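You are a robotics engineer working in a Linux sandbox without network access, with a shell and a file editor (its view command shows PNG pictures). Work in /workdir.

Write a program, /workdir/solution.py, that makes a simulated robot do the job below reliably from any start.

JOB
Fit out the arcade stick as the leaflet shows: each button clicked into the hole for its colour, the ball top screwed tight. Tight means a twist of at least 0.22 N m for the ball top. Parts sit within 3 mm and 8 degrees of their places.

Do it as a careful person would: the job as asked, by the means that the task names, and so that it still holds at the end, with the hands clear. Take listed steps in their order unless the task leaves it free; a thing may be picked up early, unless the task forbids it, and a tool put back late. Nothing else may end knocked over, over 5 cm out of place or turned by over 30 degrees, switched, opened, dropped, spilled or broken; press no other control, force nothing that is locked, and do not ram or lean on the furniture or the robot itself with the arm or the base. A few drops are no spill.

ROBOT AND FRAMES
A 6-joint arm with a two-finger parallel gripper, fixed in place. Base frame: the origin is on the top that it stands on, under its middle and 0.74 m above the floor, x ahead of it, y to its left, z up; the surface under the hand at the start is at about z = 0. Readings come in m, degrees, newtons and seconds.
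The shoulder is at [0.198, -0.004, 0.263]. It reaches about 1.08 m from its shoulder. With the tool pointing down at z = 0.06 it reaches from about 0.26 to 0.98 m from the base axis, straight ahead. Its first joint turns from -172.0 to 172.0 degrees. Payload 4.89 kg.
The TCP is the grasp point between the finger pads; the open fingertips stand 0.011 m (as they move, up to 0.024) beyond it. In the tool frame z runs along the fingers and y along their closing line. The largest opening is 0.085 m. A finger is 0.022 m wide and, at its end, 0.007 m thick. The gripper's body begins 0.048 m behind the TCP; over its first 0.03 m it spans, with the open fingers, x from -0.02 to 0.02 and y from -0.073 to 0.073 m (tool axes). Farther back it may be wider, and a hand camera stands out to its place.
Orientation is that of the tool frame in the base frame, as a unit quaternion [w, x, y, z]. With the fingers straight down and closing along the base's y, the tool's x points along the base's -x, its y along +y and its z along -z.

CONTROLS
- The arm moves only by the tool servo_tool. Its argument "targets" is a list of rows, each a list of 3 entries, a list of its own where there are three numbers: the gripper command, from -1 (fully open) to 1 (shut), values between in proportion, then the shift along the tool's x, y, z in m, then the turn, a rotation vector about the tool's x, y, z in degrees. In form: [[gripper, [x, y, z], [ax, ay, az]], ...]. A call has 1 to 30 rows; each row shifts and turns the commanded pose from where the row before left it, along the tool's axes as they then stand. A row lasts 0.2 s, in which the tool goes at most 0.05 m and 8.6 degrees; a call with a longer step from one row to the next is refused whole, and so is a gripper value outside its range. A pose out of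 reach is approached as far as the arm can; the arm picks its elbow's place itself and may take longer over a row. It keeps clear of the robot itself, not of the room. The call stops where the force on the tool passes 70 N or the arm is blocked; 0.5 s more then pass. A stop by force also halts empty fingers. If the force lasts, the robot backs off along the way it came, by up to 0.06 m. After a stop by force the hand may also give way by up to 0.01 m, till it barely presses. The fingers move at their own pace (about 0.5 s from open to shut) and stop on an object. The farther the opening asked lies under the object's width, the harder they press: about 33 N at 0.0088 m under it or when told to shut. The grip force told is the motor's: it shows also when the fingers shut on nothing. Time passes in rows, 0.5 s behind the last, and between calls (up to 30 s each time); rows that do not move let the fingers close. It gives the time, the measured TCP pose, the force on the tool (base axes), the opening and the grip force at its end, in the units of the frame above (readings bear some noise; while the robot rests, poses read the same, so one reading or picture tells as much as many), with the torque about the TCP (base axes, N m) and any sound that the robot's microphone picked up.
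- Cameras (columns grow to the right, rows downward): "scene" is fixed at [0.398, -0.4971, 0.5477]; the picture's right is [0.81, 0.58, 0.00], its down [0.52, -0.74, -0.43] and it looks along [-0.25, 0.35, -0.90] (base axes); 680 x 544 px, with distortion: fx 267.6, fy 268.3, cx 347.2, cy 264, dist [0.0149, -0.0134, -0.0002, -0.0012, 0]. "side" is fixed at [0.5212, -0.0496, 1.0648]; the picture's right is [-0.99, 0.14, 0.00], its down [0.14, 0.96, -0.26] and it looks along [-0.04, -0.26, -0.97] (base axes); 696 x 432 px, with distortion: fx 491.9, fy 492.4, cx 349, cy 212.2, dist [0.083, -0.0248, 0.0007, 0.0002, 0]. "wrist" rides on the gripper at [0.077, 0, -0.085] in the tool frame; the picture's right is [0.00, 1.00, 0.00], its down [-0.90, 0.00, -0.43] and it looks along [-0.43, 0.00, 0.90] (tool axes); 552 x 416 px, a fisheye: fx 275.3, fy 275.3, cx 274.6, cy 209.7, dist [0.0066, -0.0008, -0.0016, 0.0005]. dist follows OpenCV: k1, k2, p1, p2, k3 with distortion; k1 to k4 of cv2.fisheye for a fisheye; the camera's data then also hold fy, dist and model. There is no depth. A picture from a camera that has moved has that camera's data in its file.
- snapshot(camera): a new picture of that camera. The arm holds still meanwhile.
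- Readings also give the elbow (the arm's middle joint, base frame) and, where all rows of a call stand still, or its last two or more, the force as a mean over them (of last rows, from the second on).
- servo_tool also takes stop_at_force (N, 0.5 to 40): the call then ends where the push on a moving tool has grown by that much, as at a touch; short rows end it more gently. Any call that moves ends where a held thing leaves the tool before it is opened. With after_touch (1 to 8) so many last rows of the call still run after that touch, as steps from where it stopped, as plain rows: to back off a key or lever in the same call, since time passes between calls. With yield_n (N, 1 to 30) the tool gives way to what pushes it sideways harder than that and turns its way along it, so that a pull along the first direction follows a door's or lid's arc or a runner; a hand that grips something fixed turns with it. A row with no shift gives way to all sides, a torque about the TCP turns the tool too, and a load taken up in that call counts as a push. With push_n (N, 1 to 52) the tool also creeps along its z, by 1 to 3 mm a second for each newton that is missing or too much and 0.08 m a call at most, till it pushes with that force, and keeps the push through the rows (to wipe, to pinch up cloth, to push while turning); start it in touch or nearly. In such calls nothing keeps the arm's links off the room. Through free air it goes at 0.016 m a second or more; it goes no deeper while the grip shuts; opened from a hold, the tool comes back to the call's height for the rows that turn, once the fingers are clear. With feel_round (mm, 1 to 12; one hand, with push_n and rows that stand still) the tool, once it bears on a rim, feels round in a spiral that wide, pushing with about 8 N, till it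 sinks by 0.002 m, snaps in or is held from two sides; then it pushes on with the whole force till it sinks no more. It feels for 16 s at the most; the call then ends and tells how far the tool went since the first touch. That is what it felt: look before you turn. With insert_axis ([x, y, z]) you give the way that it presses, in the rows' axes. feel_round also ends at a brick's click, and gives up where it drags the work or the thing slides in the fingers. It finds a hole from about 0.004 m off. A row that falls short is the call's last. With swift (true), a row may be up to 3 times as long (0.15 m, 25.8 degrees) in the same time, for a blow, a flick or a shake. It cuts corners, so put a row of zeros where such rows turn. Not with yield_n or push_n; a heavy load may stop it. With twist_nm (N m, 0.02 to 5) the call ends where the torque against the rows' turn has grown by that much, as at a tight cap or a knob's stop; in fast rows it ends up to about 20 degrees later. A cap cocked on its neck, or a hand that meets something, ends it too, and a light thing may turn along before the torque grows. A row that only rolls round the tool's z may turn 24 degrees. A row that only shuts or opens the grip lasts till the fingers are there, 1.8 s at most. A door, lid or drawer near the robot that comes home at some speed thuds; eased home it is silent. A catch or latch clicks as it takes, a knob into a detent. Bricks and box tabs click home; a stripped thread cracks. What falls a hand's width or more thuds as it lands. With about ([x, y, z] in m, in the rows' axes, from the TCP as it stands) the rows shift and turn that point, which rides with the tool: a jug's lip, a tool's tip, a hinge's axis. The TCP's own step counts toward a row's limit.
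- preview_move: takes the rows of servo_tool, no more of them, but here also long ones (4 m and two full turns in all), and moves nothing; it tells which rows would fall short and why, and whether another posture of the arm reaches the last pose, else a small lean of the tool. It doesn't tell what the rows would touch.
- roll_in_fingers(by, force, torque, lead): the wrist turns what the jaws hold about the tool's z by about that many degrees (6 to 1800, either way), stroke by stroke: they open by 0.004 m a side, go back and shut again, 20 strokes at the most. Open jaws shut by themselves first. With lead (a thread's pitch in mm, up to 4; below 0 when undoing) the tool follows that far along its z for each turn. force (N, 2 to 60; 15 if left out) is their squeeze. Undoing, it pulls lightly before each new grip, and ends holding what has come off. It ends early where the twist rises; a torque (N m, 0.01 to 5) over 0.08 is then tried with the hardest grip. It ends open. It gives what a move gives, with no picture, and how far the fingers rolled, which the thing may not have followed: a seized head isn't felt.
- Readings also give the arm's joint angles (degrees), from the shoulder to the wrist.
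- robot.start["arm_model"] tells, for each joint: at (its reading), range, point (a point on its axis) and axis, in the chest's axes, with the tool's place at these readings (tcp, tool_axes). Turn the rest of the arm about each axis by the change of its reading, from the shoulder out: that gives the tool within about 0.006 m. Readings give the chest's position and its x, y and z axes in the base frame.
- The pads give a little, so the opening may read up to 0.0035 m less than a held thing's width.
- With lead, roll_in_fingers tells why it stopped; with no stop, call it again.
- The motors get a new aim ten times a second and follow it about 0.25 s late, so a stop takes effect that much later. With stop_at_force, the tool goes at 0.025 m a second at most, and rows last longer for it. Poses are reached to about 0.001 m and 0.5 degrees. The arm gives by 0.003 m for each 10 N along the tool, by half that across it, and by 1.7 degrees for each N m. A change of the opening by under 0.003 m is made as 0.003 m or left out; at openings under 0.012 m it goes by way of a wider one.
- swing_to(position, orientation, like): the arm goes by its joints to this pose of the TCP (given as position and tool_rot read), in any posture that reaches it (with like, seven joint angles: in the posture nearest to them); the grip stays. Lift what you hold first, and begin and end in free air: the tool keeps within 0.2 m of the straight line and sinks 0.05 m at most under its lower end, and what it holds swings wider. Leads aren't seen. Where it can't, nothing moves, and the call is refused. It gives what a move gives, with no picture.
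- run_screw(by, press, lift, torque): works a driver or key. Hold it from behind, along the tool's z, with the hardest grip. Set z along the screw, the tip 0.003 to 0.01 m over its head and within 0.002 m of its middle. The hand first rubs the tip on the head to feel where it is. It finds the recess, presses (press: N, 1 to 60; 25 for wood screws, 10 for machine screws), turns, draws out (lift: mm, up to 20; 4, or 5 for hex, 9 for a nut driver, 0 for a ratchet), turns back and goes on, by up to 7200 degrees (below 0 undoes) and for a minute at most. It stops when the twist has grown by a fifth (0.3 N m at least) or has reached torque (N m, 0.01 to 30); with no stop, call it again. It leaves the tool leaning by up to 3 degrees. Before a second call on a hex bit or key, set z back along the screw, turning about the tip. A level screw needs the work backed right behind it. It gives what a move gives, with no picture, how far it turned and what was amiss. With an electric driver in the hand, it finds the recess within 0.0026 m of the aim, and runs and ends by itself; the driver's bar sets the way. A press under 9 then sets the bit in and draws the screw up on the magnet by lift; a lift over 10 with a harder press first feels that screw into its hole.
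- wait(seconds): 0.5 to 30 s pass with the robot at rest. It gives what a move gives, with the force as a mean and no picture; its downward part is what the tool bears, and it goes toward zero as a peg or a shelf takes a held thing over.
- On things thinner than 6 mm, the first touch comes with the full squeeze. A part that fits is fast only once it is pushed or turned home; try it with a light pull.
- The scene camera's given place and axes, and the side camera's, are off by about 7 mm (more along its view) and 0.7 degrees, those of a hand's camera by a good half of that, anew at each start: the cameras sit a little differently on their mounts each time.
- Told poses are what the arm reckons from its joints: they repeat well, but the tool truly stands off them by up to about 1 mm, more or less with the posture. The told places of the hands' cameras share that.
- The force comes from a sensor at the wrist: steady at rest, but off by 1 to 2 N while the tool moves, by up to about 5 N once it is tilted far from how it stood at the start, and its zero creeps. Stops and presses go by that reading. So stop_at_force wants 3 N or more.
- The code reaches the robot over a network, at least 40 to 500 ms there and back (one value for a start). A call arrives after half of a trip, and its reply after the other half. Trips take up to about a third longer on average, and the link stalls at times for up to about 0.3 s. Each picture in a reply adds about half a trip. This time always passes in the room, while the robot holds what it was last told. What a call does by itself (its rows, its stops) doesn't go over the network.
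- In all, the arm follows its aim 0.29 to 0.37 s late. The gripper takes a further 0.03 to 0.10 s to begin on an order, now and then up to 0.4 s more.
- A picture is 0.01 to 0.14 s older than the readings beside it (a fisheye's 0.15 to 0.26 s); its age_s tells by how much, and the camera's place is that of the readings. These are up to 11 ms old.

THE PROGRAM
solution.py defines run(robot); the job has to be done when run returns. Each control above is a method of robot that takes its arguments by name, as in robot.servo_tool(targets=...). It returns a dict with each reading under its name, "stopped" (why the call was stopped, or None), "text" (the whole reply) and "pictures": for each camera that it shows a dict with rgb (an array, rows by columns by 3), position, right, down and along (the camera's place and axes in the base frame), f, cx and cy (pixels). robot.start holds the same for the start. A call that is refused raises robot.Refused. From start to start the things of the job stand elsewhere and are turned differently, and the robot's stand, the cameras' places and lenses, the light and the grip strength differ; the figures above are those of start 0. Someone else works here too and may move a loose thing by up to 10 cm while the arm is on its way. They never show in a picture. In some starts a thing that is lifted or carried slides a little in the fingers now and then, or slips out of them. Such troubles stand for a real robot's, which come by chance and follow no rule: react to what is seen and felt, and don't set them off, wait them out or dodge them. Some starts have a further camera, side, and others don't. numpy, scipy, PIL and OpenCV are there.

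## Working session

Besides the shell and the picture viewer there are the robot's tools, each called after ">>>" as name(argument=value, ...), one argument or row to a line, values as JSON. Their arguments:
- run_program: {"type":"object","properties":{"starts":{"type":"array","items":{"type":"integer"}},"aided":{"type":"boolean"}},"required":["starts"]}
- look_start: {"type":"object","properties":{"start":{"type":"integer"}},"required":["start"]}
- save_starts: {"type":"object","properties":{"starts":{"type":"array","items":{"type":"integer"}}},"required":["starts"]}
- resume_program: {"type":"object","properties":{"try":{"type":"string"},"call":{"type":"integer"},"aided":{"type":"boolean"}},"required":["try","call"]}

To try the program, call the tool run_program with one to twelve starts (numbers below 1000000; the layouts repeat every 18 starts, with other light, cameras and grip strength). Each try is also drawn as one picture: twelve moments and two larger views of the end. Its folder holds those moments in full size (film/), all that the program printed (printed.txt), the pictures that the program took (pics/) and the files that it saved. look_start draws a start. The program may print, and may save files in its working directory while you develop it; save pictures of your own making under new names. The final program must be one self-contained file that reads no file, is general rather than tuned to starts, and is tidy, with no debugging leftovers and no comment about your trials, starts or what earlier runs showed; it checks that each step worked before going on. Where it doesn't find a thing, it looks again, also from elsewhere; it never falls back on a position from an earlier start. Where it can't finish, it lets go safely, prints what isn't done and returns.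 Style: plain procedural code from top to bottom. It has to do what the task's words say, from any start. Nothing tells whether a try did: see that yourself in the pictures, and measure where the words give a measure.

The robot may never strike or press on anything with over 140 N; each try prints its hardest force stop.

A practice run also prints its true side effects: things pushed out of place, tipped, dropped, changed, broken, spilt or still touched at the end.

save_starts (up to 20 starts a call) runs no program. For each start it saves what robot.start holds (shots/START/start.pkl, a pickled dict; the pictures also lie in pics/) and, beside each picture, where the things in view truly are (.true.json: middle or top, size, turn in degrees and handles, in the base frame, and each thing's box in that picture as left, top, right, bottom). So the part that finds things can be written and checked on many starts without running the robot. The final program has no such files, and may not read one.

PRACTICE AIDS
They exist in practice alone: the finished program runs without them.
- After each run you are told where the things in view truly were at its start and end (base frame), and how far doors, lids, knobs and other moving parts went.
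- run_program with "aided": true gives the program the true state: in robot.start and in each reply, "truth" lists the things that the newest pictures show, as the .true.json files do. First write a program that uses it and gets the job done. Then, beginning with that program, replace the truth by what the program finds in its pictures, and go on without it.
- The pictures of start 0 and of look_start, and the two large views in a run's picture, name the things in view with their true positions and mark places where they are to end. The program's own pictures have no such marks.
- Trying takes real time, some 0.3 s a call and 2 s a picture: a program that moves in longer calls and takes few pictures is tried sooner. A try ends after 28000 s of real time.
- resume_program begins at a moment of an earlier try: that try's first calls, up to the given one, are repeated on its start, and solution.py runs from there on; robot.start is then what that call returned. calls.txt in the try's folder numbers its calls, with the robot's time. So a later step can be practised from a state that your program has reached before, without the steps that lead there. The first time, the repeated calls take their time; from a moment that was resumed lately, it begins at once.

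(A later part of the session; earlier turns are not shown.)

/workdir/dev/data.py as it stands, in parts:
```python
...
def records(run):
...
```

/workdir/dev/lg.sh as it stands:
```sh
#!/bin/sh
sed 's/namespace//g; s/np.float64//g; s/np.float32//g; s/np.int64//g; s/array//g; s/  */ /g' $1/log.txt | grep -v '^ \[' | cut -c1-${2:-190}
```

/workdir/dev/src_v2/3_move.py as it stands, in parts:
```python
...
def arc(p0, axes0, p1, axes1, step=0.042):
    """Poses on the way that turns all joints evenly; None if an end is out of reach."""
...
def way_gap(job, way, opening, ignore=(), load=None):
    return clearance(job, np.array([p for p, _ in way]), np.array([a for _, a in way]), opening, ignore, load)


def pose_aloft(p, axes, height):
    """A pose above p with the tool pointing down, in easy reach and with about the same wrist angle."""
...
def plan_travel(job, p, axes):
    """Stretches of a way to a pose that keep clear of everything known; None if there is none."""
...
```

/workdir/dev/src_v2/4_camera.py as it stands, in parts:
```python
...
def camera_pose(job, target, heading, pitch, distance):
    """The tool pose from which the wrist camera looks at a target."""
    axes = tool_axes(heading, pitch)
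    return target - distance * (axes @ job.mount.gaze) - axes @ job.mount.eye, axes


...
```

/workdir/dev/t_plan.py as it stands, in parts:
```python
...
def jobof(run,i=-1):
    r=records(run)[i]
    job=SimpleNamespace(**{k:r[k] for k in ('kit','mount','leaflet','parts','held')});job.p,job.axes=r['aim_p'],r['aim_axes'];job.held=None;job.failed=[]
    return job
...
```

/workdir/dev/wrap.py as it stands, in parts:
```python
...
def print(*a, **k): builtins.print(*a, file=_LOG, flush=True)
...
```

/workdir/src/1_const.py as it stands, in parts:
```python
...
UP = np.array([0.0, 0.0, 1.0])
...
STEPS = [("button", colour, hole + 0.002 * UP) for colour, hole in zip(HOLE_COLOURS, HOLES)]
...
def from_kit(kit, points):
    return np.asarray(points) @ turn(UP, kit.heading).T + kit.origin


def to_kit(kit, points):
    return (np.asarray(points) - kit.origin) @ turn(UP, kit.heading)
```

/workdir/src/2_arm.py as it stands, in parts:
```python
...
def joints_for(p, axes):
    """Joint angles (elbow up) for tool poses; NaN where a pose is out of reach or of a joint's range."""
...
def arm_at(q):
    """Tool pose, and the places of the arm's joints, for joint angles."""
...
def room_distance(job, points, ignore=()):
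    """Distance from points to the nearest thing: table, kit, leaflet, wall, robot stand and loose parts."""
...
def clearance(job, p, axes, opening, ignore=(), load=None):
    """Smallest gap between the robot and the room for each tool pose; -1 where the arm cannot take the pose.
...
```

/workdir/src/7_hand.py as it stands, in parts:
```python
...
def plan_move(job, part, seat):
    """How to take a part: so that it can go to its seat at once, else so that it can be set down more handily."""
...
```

View /workdir/dev/o.png

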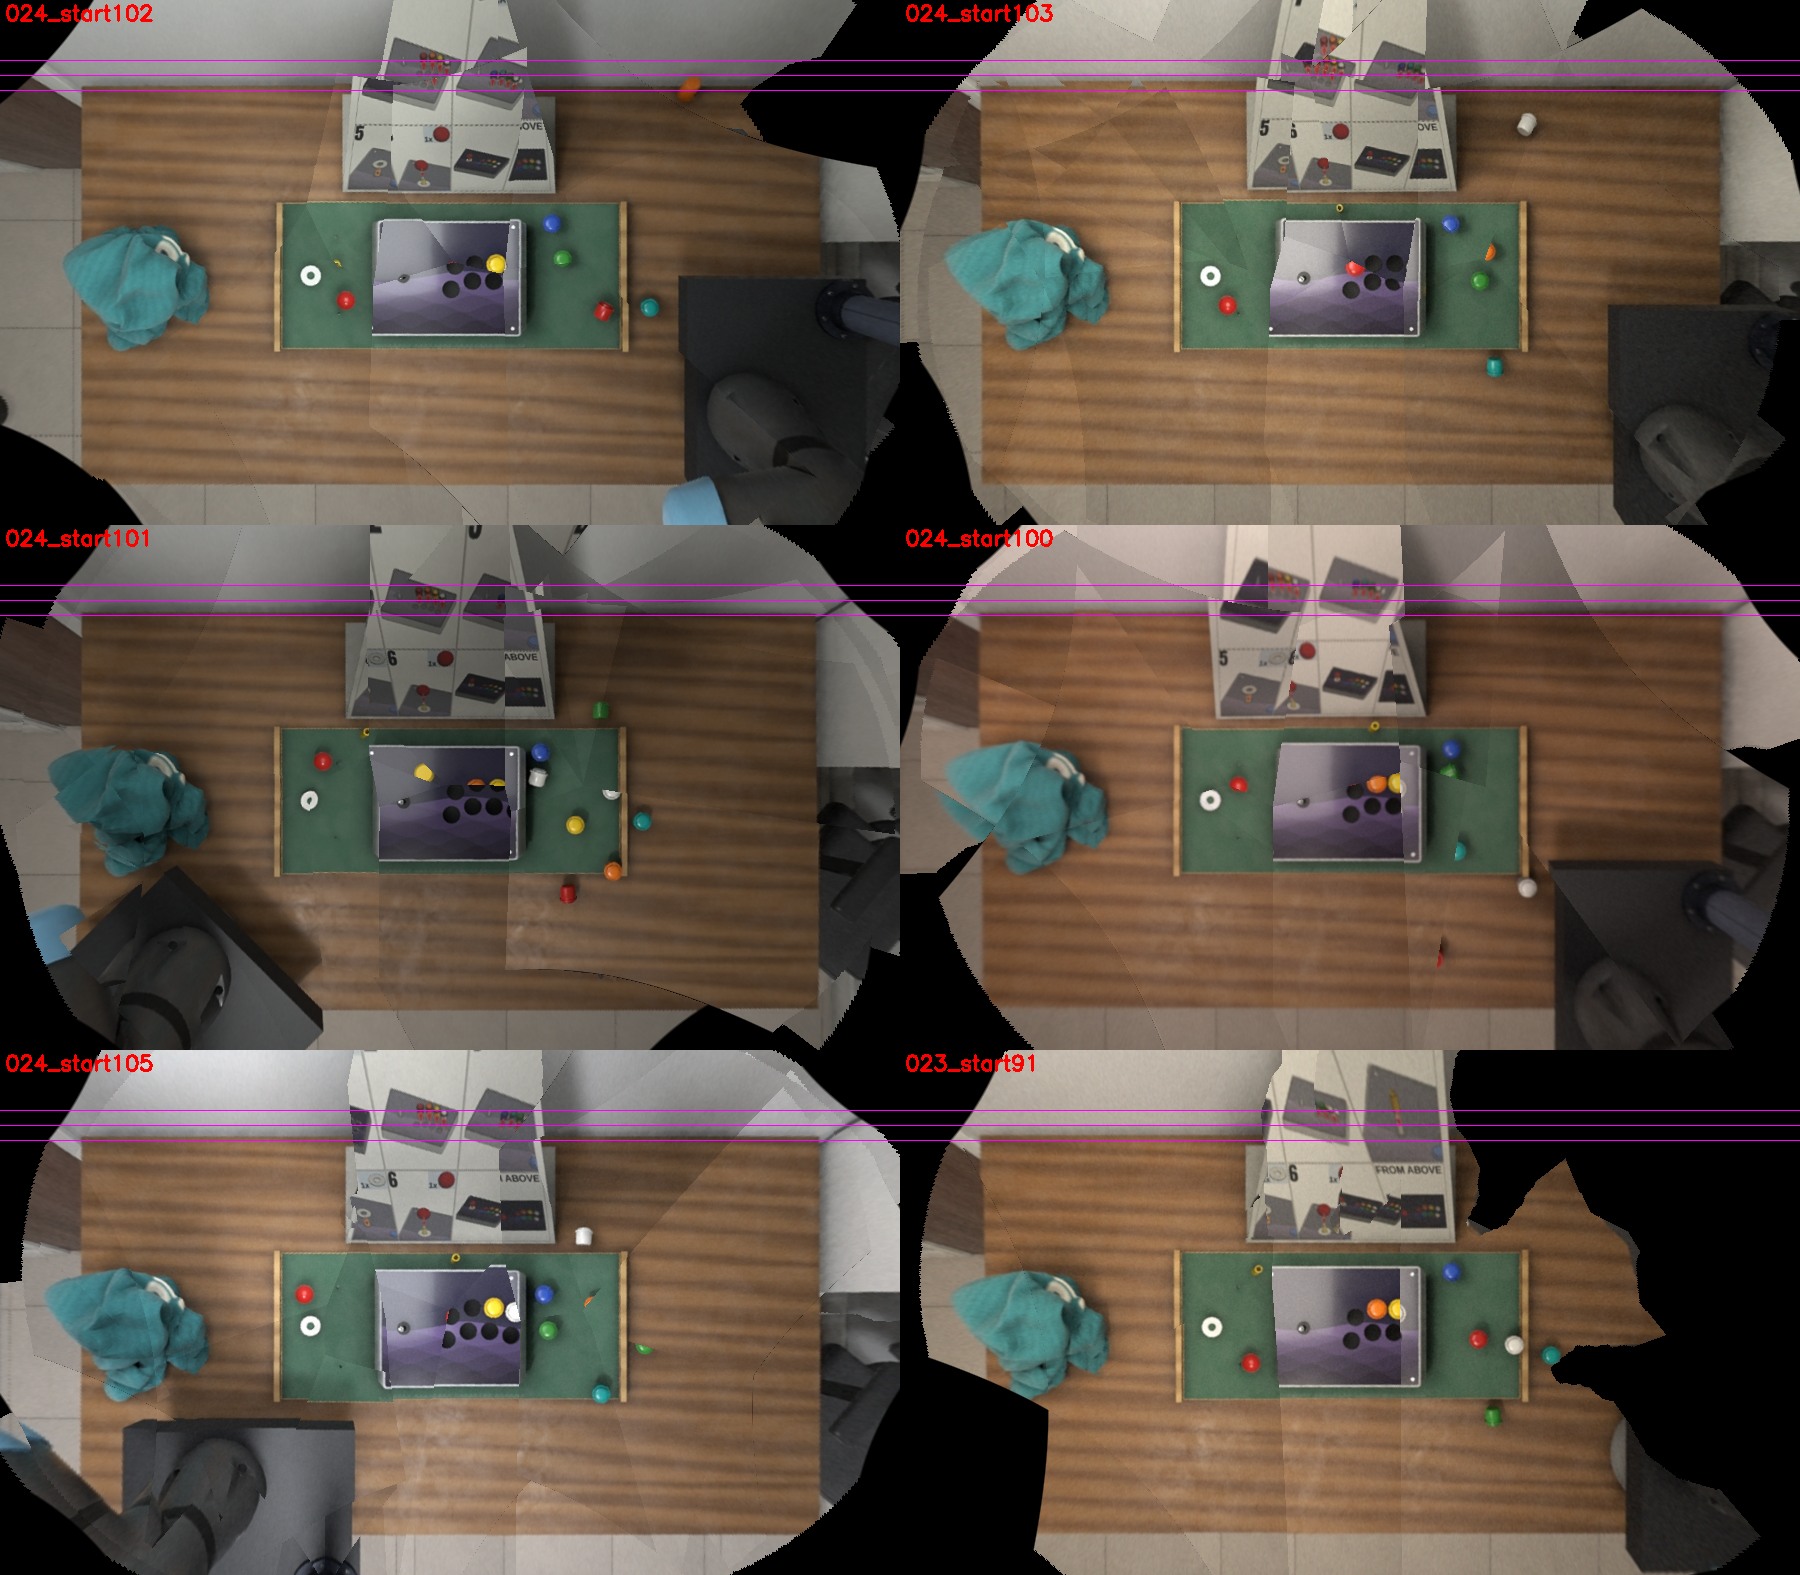

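```bash
cd /workdir; dev/lg.sh runs/024_start106 420 | sed -n '/== button red/,$p' | grep -v "^before" | head -24; tail -5 runs/024_start106/moves.txt | cut -c1-330; dev/lg.sh runs/024_start103 330 | sed -n '/== button white/,/FAILED/p' | grep -v "^before" | head -22
```

```text
== button red 2918.6
measure red 2 ('button', ([ 0.3338, -0.1542, 0.0322]), ([0., 0., 1.]), ([0.69, 0.79, 0.57, 0.54]))
plan button red 3.0 (([0.033, 0. , 0.005, 0. , 0. , 0. , 0. ]), True, 'open', 0.011, 'tilt', (0.0), ([0.0043, 0.0158, 0.0948]), (0.0))
DROP button 13 18 [0.055 0.0089 0.1431]
The red button: test drop.
SETBACK None

== button red 2955.9
measure red 0 None
listed [('red', ([ 0.893, -0.393, 0.026]), 0.99), ('blue', ([ 0.435, -0.365, 0.026]), 0.98), ('white', ([ 0.91 , -0.255, 0.026]), 0.97), ('teal', ([ 0.325, -0.418, 0.018]), 0.93), ('green', ([ 0.408, -0.215, 0.026]), 0.93), ('brass', ([ 0.818, -0.388, 0.026]), 0.88), ('white', ([ 0.423, -0.3 , 0.026]), 0.79)]
ball 0.0006093749201680296 [ 0. 0. -1.] 0.0
ball 0.0007742002392172754 [ 0. 0. -1.] 0.0
measure red 3 ('ball', ([ 0.8928, -0.393 , 0.0241]), ([ 0., -0., 1.]), ([0.85, 0.97, 0.61, 0.54]))
listed [('red', ([ 0.893, -0.393, 0.026]), 0.99), ('white', ([ 0.91 , -0.255, 0.026]), 0.97), ('blue', ([ 0.435, -0.365, 0.026]), 0.97), ('green', ([ 0.408, -0.215, 0.026]), 0.94), ('teal', ([ 0.325, -0.418, 0.018]), 0.9), ('red', ([0.48 , 0.122, 0.018]), 0.87), ('brass', ([ 0.818, -0.388, 0.026]), 0.82), ('white', ([ 0.423, -0.3 , 0.026]), 0.8)]
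measure red 0 None
measure red 0 None
The red button: no red button was found.
SETBACK None

== button red 3024.5
Traceback (most recent call last):
 File "solution.py", line 1462, in run
 try: _run(_Spy(robot))
 ~~~~^^^^^^^^^^^^^
1901 servo_tool 15 {} t 3009.0 [0.2799, -0.0594, 0.3127] F [-0.5, -0.1, 1.1] T [-0.04, -0.09, 0.0] op 0.0847 0.2 None {}
1903 servo_tool 16 {} t 3013.2 [0.1471, -0.2536, 0.3114] F [-1.2, -0.4, 0.2] T [0.07, -0.12, 0.06] op 0.0847 0.0 None {}
1905 servo_tool 1 {} t 3022.5 [0.1472, -0.2536, 0.3114] F [-0.8, 0.0, 0.3] T [0.01, -0.07, 0.05] op 0.0847 0.1 None {}
1906 servo_tool 6 {} t 3024.5 [0.1338, -0.2499, 0.3491] F [-0.7, -0.9, -0.6] T [0.12, -0.12, 0.07] op 0.0847 0.1 None {}
1907 servo_tool 1 {} t 3025.4 [0.1338, -0.2498, 0.349] F [-1.0, -0.9, -0.6] T [0.11, -0.14, 0.07] op 0.0847 0.1 None {}
== button white 38.0
measure white 2 ('button', ([ 0.2497, -0.4095, 0.0238]), ([ 0., -0., 1.]), ([0.85, 0.93, 0.57, 0.49]))
plan button white 1.0 (([0.033, 0. , 0.005, 0. , 0. , 0. , 0. ]), True, 'open', 0.011, 'tilt', (0.0), ([0.1138, 0.0227, 0.0948]), (0.0))
DROP button 8 18 [0.2659 0.1234 0.1372]
The white button: test drop.
SETBACK None

== button white 78.5
measure white 0 None
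listed [('white', ([ 0.91 , -0.255, 0.026]), 1.0), ('green', ([ 0.373, -0.245, 0.026]), 0.99), ('red', ([ 0.878, -0.2 , 0.026]), 0.98), ('yellow', ([ 0.425, -0.222, 0.026]), 0.97), ('orange', ([ 0.355, -0.305, 0.026]), 0.97), ('red', ([ 0.41 , -0.135, 0.026]), 0.97), ('blue', ([ 0.425, -0.355, 0.026]), 0.97), ('teal', ([ 0.343, 
measure white 2 ('button', ([ 0.2393, -0.1926, 0.0241]), ([ 0., -0., 1.]), ([0.86, 0.91, 0.46, 0.45]))
plan button white 25.0 (([ 0.033, 0. , 0.005, 0. , 10. , 0. , 0. ]), True, 'open', 0.011, 'tilt', (10.0), ([0.1115, 0.025 , 0.0945]), (10.0))
line up [-0.1569 -0.1541 -0.0237]
lowered [ 0.4581 -0.4222 0.3741] False [0.5, -0.3, 0.4]
seat head white [-0.0738 -0.1629 1.0654] 0.79 0.8
touch [-0.4343 -0.3276 0.2585]
press 20 [-0.2343 -0.1276 -0.6415] thud snap

== button yellow 149.9
measure yellow 2 ('button', ([ 0.4255, -0.2228, 0.0319]), ([ 0., -0., 1.]), ([0.75, 0.81, 0.52, 0.47]))
plan button yellow 2.0 (([0.033, 0. , 0.005, 0. , 0. , 0. , 0. ]), True, 'open', 0.011, 'tilt', (0.0), ([0.0772, 0.0297, 0.0948]), (0.0))
DROP button 5 19 [ 0.1986 -0.0285 0.2004]
```

```bash
cd /workdir; cat > dev/t_stuck.py <<'E'
from data import *
from t_plan import jobof
globals().update(G)
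run='/workdir/runs/024_start106'
R=records(run)
for r in R[-6:]: print(r['t'],r['tag'],r['aim_p'],np.degrees(joints_for(r['aim_p'],r['aim_axes'])).round(),r['aim_axes'][:,2])
job=jobof(run);job.aim_p,job.aim_axes=job.p,job.axes;job.reading=dict(opening=.085)
print(clearance(job,job.p,job.axes,.085))
for back in (0,0.04):
    job.aim_p=job.p-back*job.axes[:,2]
    print(back,np.degrees(joints_for(job.aim_p,job.axes)).round(),clearance(job,job.aim_p,job.axes,.085))
    for h in range(0,360,60):
        p,axes=camera_pose(job,from_kit(job.kit,[0,0,0]),h,20,.42);s=plan_travel(job,p,axes);print(h,clearance(job,p,axes,.085),s and len(s))
E
cd dev; ./py t_stuck.py; cd ..; dev/lg.sh runs/024_start103 330 | grep -n -A14 "== button white" | sed -n '/== button white [4-9][0-9][0-9]/,$p' | grep -v "^.....before" | cut -c1-200 | head -30
```

```text
2994.7 find_part/survey/overview/go_and_look [ 0.8783 -0.2882  0.3124] [-34.  57.  26.  82.  70.  86.] [ 0.171   0.2962 -0.9397]
2997.9 find_part/survey/overview/go_and_look [ 0.9658 -0.4052  0.3008] [-37.  63.  28. 120.  70. 149.] [ 0.5736 -0.     -0.8192]
3001.3 find_part/survey/overview/go_and_look [ 0.9767 -0.0564  0.3124] [-15.  54.  36. 107.  79. 147.] [ 0.3214  0.117  -0.9397]
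3005.1 find_part/survey/overview/go_and_look [ 0.6283 -0.0382  0.3124] [-26.   8. 104. 113.  70.  94.] [ 0.171   0.2962 -0.9397]
3009.0 find_part/survey/overview/go_and_look [ 0.2794 -0.0586  0.3124] [-67. -41. 133.  75.  79.  31.] [ 0.0594  0.3368 -0.9397]
3013.2 find_part/survey/overview/go_and_look [ 0.1467 -0.2539  0.3124] [-124.  -47.  138.   86.   71.   75.] [ 0.3214 -0.117  -0.9397]
[0.0305]
0 [-124.  -47.  138.   86.   71.   75.] [0.0305]
0 [0.0566] None
60 [0.051] None
120 [0.0572] None
180 [0.0699] None
240 [0.073] None
300 [0.067] None
0.04 [-128.  -48.  132.   78.   71.   71.] [0.0186]
0 [0.0566] None
60 [0.051] None
120 [0.0572] None
180 [0.0699] None
240 [0.073] None
300 [0.067] None
87:== button white 489.4
88-measure white 2 ('button', ([ 0.276 , -0.5551, 0.0169]), ([-0.5009, -0.8578, 0.115 ]), ([0.77, 0.82, 0.82, 0.6 ]))
89-plan button white 221.0 (([ 0.033, 0. , 0.005, 0. , -78. , 0. , 0. ]), False, 'open', 0.011, 'tilt', (11.0), ([ 0.0873, -0.0826, 0.0878]), (78.0))
90-before grasp [ 0.1025 -0.2494 0.0185] 0.87
91-DROP button 0 1 [0.3584 0.2998 0.0844]
92-The white button: test drop.
93-SETBACK None
94-
95:== button white 527.2
96-measure white 0 None
97-listed [('white', ([ 0.91 , -0.255, 0.026]), 0.99), ('green', ([ 0.373, -0.245, 0.026]), 0.99), ('red', ([ 0.878, -0.2 , 0.026]), 0.98), ('blue', ([ 0.425, -0.355, 0.026]), 0.98), ('teal', ([ 0.343
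98-measure white 2 ('button', ([ 0.2202, -0.6301, 0.0237]), ([ 0., -0., 1.]), ([0.54, 0.5 , 0.34, 0.34]))
99-plan button white inf None
100-The white button: no way was found to take the part.
101-SETBACK None
102-
103:== button white 557.4
104-measure white 2 ('button', ([ 0.2204, -0.6294, 0.0243]), ([ 0., -0., 1.]), ([0.53, 0.47, 0.34, 0.32]))
105-listed [('white', ([ 0.91 , -0.255, 0.026]), 0.99), ('red', ([ 0.878, -0.2 , 0.026]), 0.99), ('green', ([ 0.373, -0.245, 0.026]), 0.98), ('blue', ([ 0.425, -0.355, 0.026]), 0.98), ('teal', ([ 0.34
106-measure white 2 ('button', ([ 0.2201, -0.6299, 0.0236]), ([ 0., -0., 1.]), ([0.56, 0.51, 0.35, 0.35]))
107-plan button white inf None
108-The white button: no way was found to take the part.
109-SETBACK None
110-
111:== button white 591.2
112-measure white 2 ('button', ([ 0.2202, -0.63 , 0.0239]), ([ 0., -0., 1.]), ([0.52, 0.47, 0.36, 0.31]))
113-listed [('green', ([ 0.373, -0.245, 0.026]), 0.99), ('white', ([ 0.91 , -0.255, 0.026]), 0.98), ('red', ([ 0.878, -0.2 , 0.026]), 0.98), ('blue', ([ 0.425, -0.355, 0.026]), 0.97), ('teal', ([ 0.34
114-measure white 0 None
115-measure white 2 ('washer', ([ 0.9099, -0.2545, 0.0212]), ([ 0., -0., 1.]), ([1.03, 1.07, 0.44, 0.44]))
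116-measure white 0 None
```

```bash
cd /workdir; cat >> dev/t_stuck.py <<'E'
print('----')
job.aim_p=job.p
p,axes=camera_pose(job,from_kit(job.kit,[0,0,0]),60,20,.42)
way=arc(job.p,job.axes,p,axes)
for (a,b),g in list(zip(way,way_gap(job,way,.085)))[::2]:
    q=joints_for(a,b);arm=arm_at(q)
    print(a,np.degrees(q).round(),round(g,3),arm.elbow,arm.wrist1,room_distance(job,np.array([arm.elbow,arm.wrist1,arm.wrist2,arm.wrist3,.5*(arm.elbow+arm.wrist1)])))
E
cd dev; ./py t_stuck.py | sed -n '/----/,$p'
```

```text
----
[ 0.1476 -0.2545  0.3142] [-123.  -46.  137.   86.   71.   74.] 0.027 [0.2282 0.2564 0.5572] [ 0.0132 -0.0713  0.5509] [0.3119 0.0932 0.1583 0.1081 0.2133]
[ 0.1528 -0.2588  0.3238] [-118.  -43.  135.   87.   73.   65.] 0.008 [0.1976 0.2538 0.5749] [ 0.0109 -0.0906  0.5627] [0.312  0.0774 0.1602 0.1227 0.2262]
[ 0.1604 -0.2663  0.3343] [-113.  -39.  131.   88.   75.   55.] -0.013 [0.1623 0.2451 0.5948] [ 0.0115 -0.1162  0.5756] [0.3128 0.0615 0.1655 0.144  0.2422]
[ 0.1702 -0.2759  0.3435] [-107.  -35.  128.   90.   78.   45.] -0.027 [0.1298 0.2308 0.613 ] [ 0.0165 -0.1436  0.5868] [0.3144 0.0532 0.1748 0.169  0.221 ]
[ 0.1828 -0.2872  0.3513] [-101.  -30.  125.   91.   80.   36.] -0.027 [0.1012 0.2114 0.6294] [ 0.0265 -0.172   0.5961] [0.3168 0.0568 0.1887 0.1976 0.1961]
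[ 0.1988 -0.2995  0.3577] [-95. -26. 122.  92.  83.  26.] -0.011 [0.0771 0.1877 0.6439] [ 0.0417 -0.2006  0.6036] [0.3199 0.0734 0.2073 0.2293 0.1726]
[ 0.2187 -0.3122  0.3626] [-89. -22. 119.  93.  85.  16.] 0.017 [0.0583 0.1607 0.6565] [ 0.0624 -0.2284  0.6092] [0.3177 0.1004 0.2304 0.2639 0.1526]
[ 0.2427 -0.3243  0.3658] [-84. -18. 116.  95.  87.   6.] 0.044 [0.0452 0.1312 0.667 ] [ 0.0886 -0.2546  0.6127] [0.2855 0.1344 0.2576 0.2863 0.1386]
[ 0.271  -0.3351  0.3674] [-78. -14. 113.  96.  90.  -4.] 0.063 [0.0382 0.1004 0.6754] [ 0.1203 -0.278   0.6142] [0.2543 0.173  0.2885 0.2779 0.1335]
[ 0.3035 -0.3436  0.3674] [-72. -10. 110.  97.  92. -14.] 0.061 [0.0374 0.0693 0.6817] [ 0.157  -0.2978  0.6135] [0.2255 0.2147 0.3223 0.2739 0.139 ]
[ 0.34   -0.3488  0.3656] [-66.  -6. 107.  99.  94. -24.] 0.06 [0.0428 0.039  0.6859] [ 0.1984 -0.3129  0.6107] [0.201  0.2585 0.3586 0.2751 0.1551]
[ 0.3802 -0.3499  0.3621] [-60.  -2. 104. 100.  97. -34.] 0.058 [0.054  0.0106 0.6878] [ 0.2437 -0.3225  0.6058] [0.1829 0.3026 0.369  0.2822 0.1801]
[ 0.4233 -0.3461  0.3569] [-55.   2. 101. 101.  99. -44.] 0.051 [ 0.0707 -0.015   0.6876] [ 0.2923 -0.3258  0.5987] [0.1735 0.2993 0.3771 0.2957 0.2117]
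[ 0.4688 -0.3366  0.3499] [-49.   7.  98. 103. 102. -54.] 0.043 [ 0.0922 -0.0367  0.6852] [ 0.3431 -0.3222  0.5894] [0.1741 0.3029 0.3914 0.3163 0.2476]
[ 0.5158 -0.3208  0.3412] [-43.  11.  94. 104. 104. -64.] 0.041 [ 0.1179 -0.0537  0.6806] [ 0.3951 -0.3112  0.578 ] [0.1847 0.3139 0.4121 0.3441 0.2865]
[ 0.5632 -0.2982  0.3308] [-37.  15.  91. 105. 106. -74.] 0.043 [ 0.1468 -0.0656  0.6739] [ 0.4471 -0.2925  0.5645] [0.204  0.3327 0.4396 0.3793 0.3269]
[ 0.6101 -0.2687  0.3187] [-31.  19.  88. 107. 109. -84.] 0.051 [ 0.1779 -0.0716  0.665 ] [ 0.498  -0.2659  0.5489] [0.2298 0.3593 0.4738 0.4219 0.3602]
[ 0.6318 -0.2521  0.3124] [-28.  21.  87. 107. 110. -88.] 0.051 [ 0.1932 -0.0723  0.6601] [ 0.5214 -0.2505  0.5407] [0.2437 0.3747 0.4735 0.4447 0.3646]
```

```bash
cd /workdir; cat > dev/t_carry.py <<'E'
from data import *
from t_plan import jobof
globals().update(G)
def case(run,t0,step):
    run='/workdir/runs/'+run;R=records(run)
    i=[i for i,r in enumerate(R) if r['t']>t0 and r['tag'].endswith('reach_for')][0]
    job=jobof(run,i-1);part=min([q for q in job.parts if not q.fitted],key=lambda q:np.linalg.norm(q.p-R[i]['aim_p']))
    part2=min([q for q in R[i]['parts'] if not q.fitted],key=lambda q:np.linalg.norm(q.p-R[i]['aim_p']));part.__dict__.update(vars(part2))
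    plan=plan_move(job,part,from_kit(job.kit,STEPS[step][2]))
    job.held=part;part.offset=(part.p-plan.p)@plan.axes;job.reading=dict(opening=.031)
    job.p=job.aim_p=plan.p+.05*UP;job.aim_axes=job.axes=plan.axes
    return job,plan.end_p+.03*UP,plan.end_axes
if __name__=='__main__':
  for a in (('024_start103',489,4),('023_start58',349,5)):
    job,p,axes=case(*a);s=plan_travel(job,p,axes);print(s and len(s))
    load=np.array([[*job.held.offset,.027]])
    for ends in ([(job.p,job.axes),(p,axes)],[pose_aloft(p,axes,.27),(p,axes)]):
        way=arc(*ends[0],*ends[1])
        for (a,b),g,g2 in list(zip(way,way_gap(job,way,.031,(job.held,),load),way_gap(job,way,.031,(job.held,))))[::3]: print(to_kit(job.kit,a),np.degrees(joints_for(a,b)).round(),round(g,3),round(g2,3))
        print()
E
cd dev; ./py t_carry.py | sed 's/np.float64//g; s/array//g; s/  */ /g'
```

```text
plan button white 221.0 (([ 0.033, 0. , 0.005, 0. , -78. , 0. , 0. ]), False, 'open', 0.011, 'tilt', (11.0), ([ 0.0873, -0.0826, 0.0878]), (78.0))
None
[0.3513 0.2937 0.0812] [-86. 31. 110. 141. 80. 34.] 0.006 0.006
[0.2989 0.2343 0.0577] [-75. 34. 107. 130. 89. 52.] 0.013 0.013
[0.2555 0.1654 0.0467] [-63. 37. 103. 118. 100. 73.] -0.026 -0.026
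[0.2228 0.1024 0.0508] [-52. 40. 99. 106. 110. 94.] -0.021 -0.013
[0.1914 0.0472 0.0665] [-40. 43. 95. 94. 121. 114.] -0.014 -0.014
[ 0.1532 -0.0044 0.0886] [-28. 46. 91. 82. 131. 135.] -0.02 -0.02
[ 0.1046 -0.0616 0.1114] [-16. 49. 87. 70. 142. 156.] 0.009 0.009

[ 0.0894 -0.0829 0.2637] [-34. 7. 110. 115. 91. 162.] 0.062 0.062
[ 0.1079 -0.0849 0.2177] [-30. 16. 105. 105. 103. 162.] 0.055 0.055
[ 0.1226 -0.0842 0.1817] [-24. 26. 99. 93. 116. 162.] 0.048 0.048
[ 0.121 -0.0811 0.1558] [-19. 36. 93. 82. 128. 162.] 0.032 0.032
[ 0.0985 -0.0809 0.1286] [-14. 46. 87. 70. 141. 162.] 0.013 0.013

plan button green 238.0 (([ 0.033, 0. , 0.005, 0. , 78. , 0. , 0. ]), False, 'open', 0.011, 'tilt', (21.0), ([ 0.0455, -0.084 , 0.0878]), (78.0))
None
[ 0.2798 -0.1873 0.0818] [-99. 40. 89. 108. 85. -93.] 0.015 0.015
[ 0.2363 -0.1694 0.072 ] [-99. 40. 91. 101. 82. -78.] 0.017 0.017
[ 0.1883 -0.1496 0.069 ] [-99. 41. 92. 93. 80. -60.] 0.019 0.019
[ 0.143 -0.1303 0.0738] [-99. 42. 94. 85. 77. -42.] -0.007 0.005
[ 0.1018 -0.1119 0.0858] [-99. 42. 96. 77. 74. -25.] -0.01 0.01
[ 0.0657 -0.0946 0.1036] [-99. 43. 97. 70. 71. -7.] 0.011 0.022
[ 0.0455 -0.084 0.1178] [-99. 43. 98. 64. 70. 5.] 0.027 0.027

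[ 0.046 -0.084 0.2643] [-86. -9. 125. 114. 89. 5.] 0.039 0.039
[ 0.0461 -0.0845 0.2155] [-89. 4. 119. 102. 85. 5.] 0.028 0.028
[ 0.0424 -0.0843 0.1716] [-93. 19. 111. 88. 79. 5.] 0.024 0.024
[ 0.0418 -0.0838 0.1374] [-97. 34. 103. 74. 73. 5.] 0.009 0.009
[ 0.0455 -0.084 0.1178] [-99. 43. 98. 64. 70. 5.] 0.027 0.027
```

```bash
cd /workdir; cat > dev/t_carry2.py <<'E'
from t_carry import *
for a in (('024_start103',489,4),('023_start58',349,5)):
    job,p,axes=case(*a);load=np.array([[*job.held.offset,.027]]);here,goal=(job.p,job.axes),(p,axes)
    print(way_gap(job,[here,goal],.031,(job.held,),load))
    for height in (0.14, 0.20, 0.27, 0.34):
        raised = [(np.array([*end[:2], max(end[2], height)]), end_axes) for end, end_axes in (here, goal)]
        aloft = [pose_aloft(*here, height), pose_aloft(*goal, height)]
        def g(a,b):
            w=arc(*a,*b,.028)
            if w is None: return None
            G_=way_gap(job,w,.031,(job.held,),load);return '%.3f@%d/%d'%(G_.min(),G_.argmin(),len(w))
        print(height,'h-r0',g(here,raised[0]),'r0-r1',g(*raised),'r1-g',g(raised[1],goal),'h-a0',g(here,aloft[0]),'a0-a1',g(*aloft),'a1-g',g(aloft[1],goal),'r0-a1',g(raised[0],aloft[1]),'a0-r1',g(aloft[0],raised[1]))
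E
cd dev; ./py t_carry2.py | sed 's/np.float64//g; s/array//g; s/  */ /g'
```

```text
plan button white 221.0 (([ 0.033, 0. , 0.005, 0. , -78. , 0. , 0. ]), False, 'open', 0.011, 'tilt', (11.0), ([ 0.0873, -0.0826, 0.0878]), (78.0))
[0.0058 0.0071]
0.14 h-r0 0.005@2/5 r0-r1 -0.017@6/25 r1-g 0.007@3/4 h-a0 0.004@2/5 a0-a1 -0.003@5/21 a1-g -0.000@5/15 r0-a1 -0.001@5/21 a0-r1 -0.019@5/24
0.2 h-r0 0.002@3/7 r0-r1 0.006@0/25 r1-g 0.007@5/6 h-a0 0.001@3/7 a0-a1 0.009@0/21 a1-g 0.007@14/15 r0-a1 0.009@0/21 a0-r1 0.004@4/24
0.27 h-r0 -0.004@4/10 r0-r1 0.006@0/25 r1-g 0.007@7/8 h-a0 -0.005@4/10 a0-a1 0.009@0/21 a1-g 0.007@14/15 r0-a1 0.009@0/21 a0-r1 0.007@0/24
0.34 h-r0 -0.013@5/12 r0-r1 0.006@0/25 r1-g 0.007@10/11 h-a0 -0.014@6/13 a0-a1 0.009@0/21 a1-g 0.007@14/15 r0-a1 0.009@0/21 a0-r1 0.007@0/24
plan button green 238.0 (([ 0.033, 0. , 0.005, 0. , 78. , 0. , 0. ]), False, 'open', 0.011, 'tilt', (21.0), ([ 0.0455, -0.084 , 0.0878]), (78.0))
[0.0153 0.027 ]
0.14 h-r0 0.003@4/5 r0-r1 0.003@0/19 r1-g 0.020@0/4 h-a0 0.000@3/5 a0-a1 0.002@0/13 a1-g -0.003@5/13 r0-a1 0.002@1/13 a0-r1 -0.003@12/21
0.2 h-r0 -0.004@6/7 r0-r1 -0.004@0/19 r1-g 0.004@0/6 h-a0 -0.002@3/7 a0-a1 0.007@0/13 a1-g 0.009@8/13 r0-a1 -0.004@0/13 a0-r1 -0.002@10/21
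0.27 h-r0 -0.006@9/10 r0-r1 -0.006@0/19 r1-g -0.005@0/8 h-a0 -0.002@4/9 a0-a1 0.021@0/13 a1-g 0.007@8/13 r0-a1 -0.005@0/13 a0-r1 -0.006@20/21
0.34 h-r0 -0.006@9/12 r0-r1 -0.006@0/19 r1-g -0.006@2/11 h-a0 -0.003@5/12 a0-a1 0.019@5/13 a1-g 0.007@8/13 r0-a1 -0.003@0/13 a0-r1 -0.003@20/21
```

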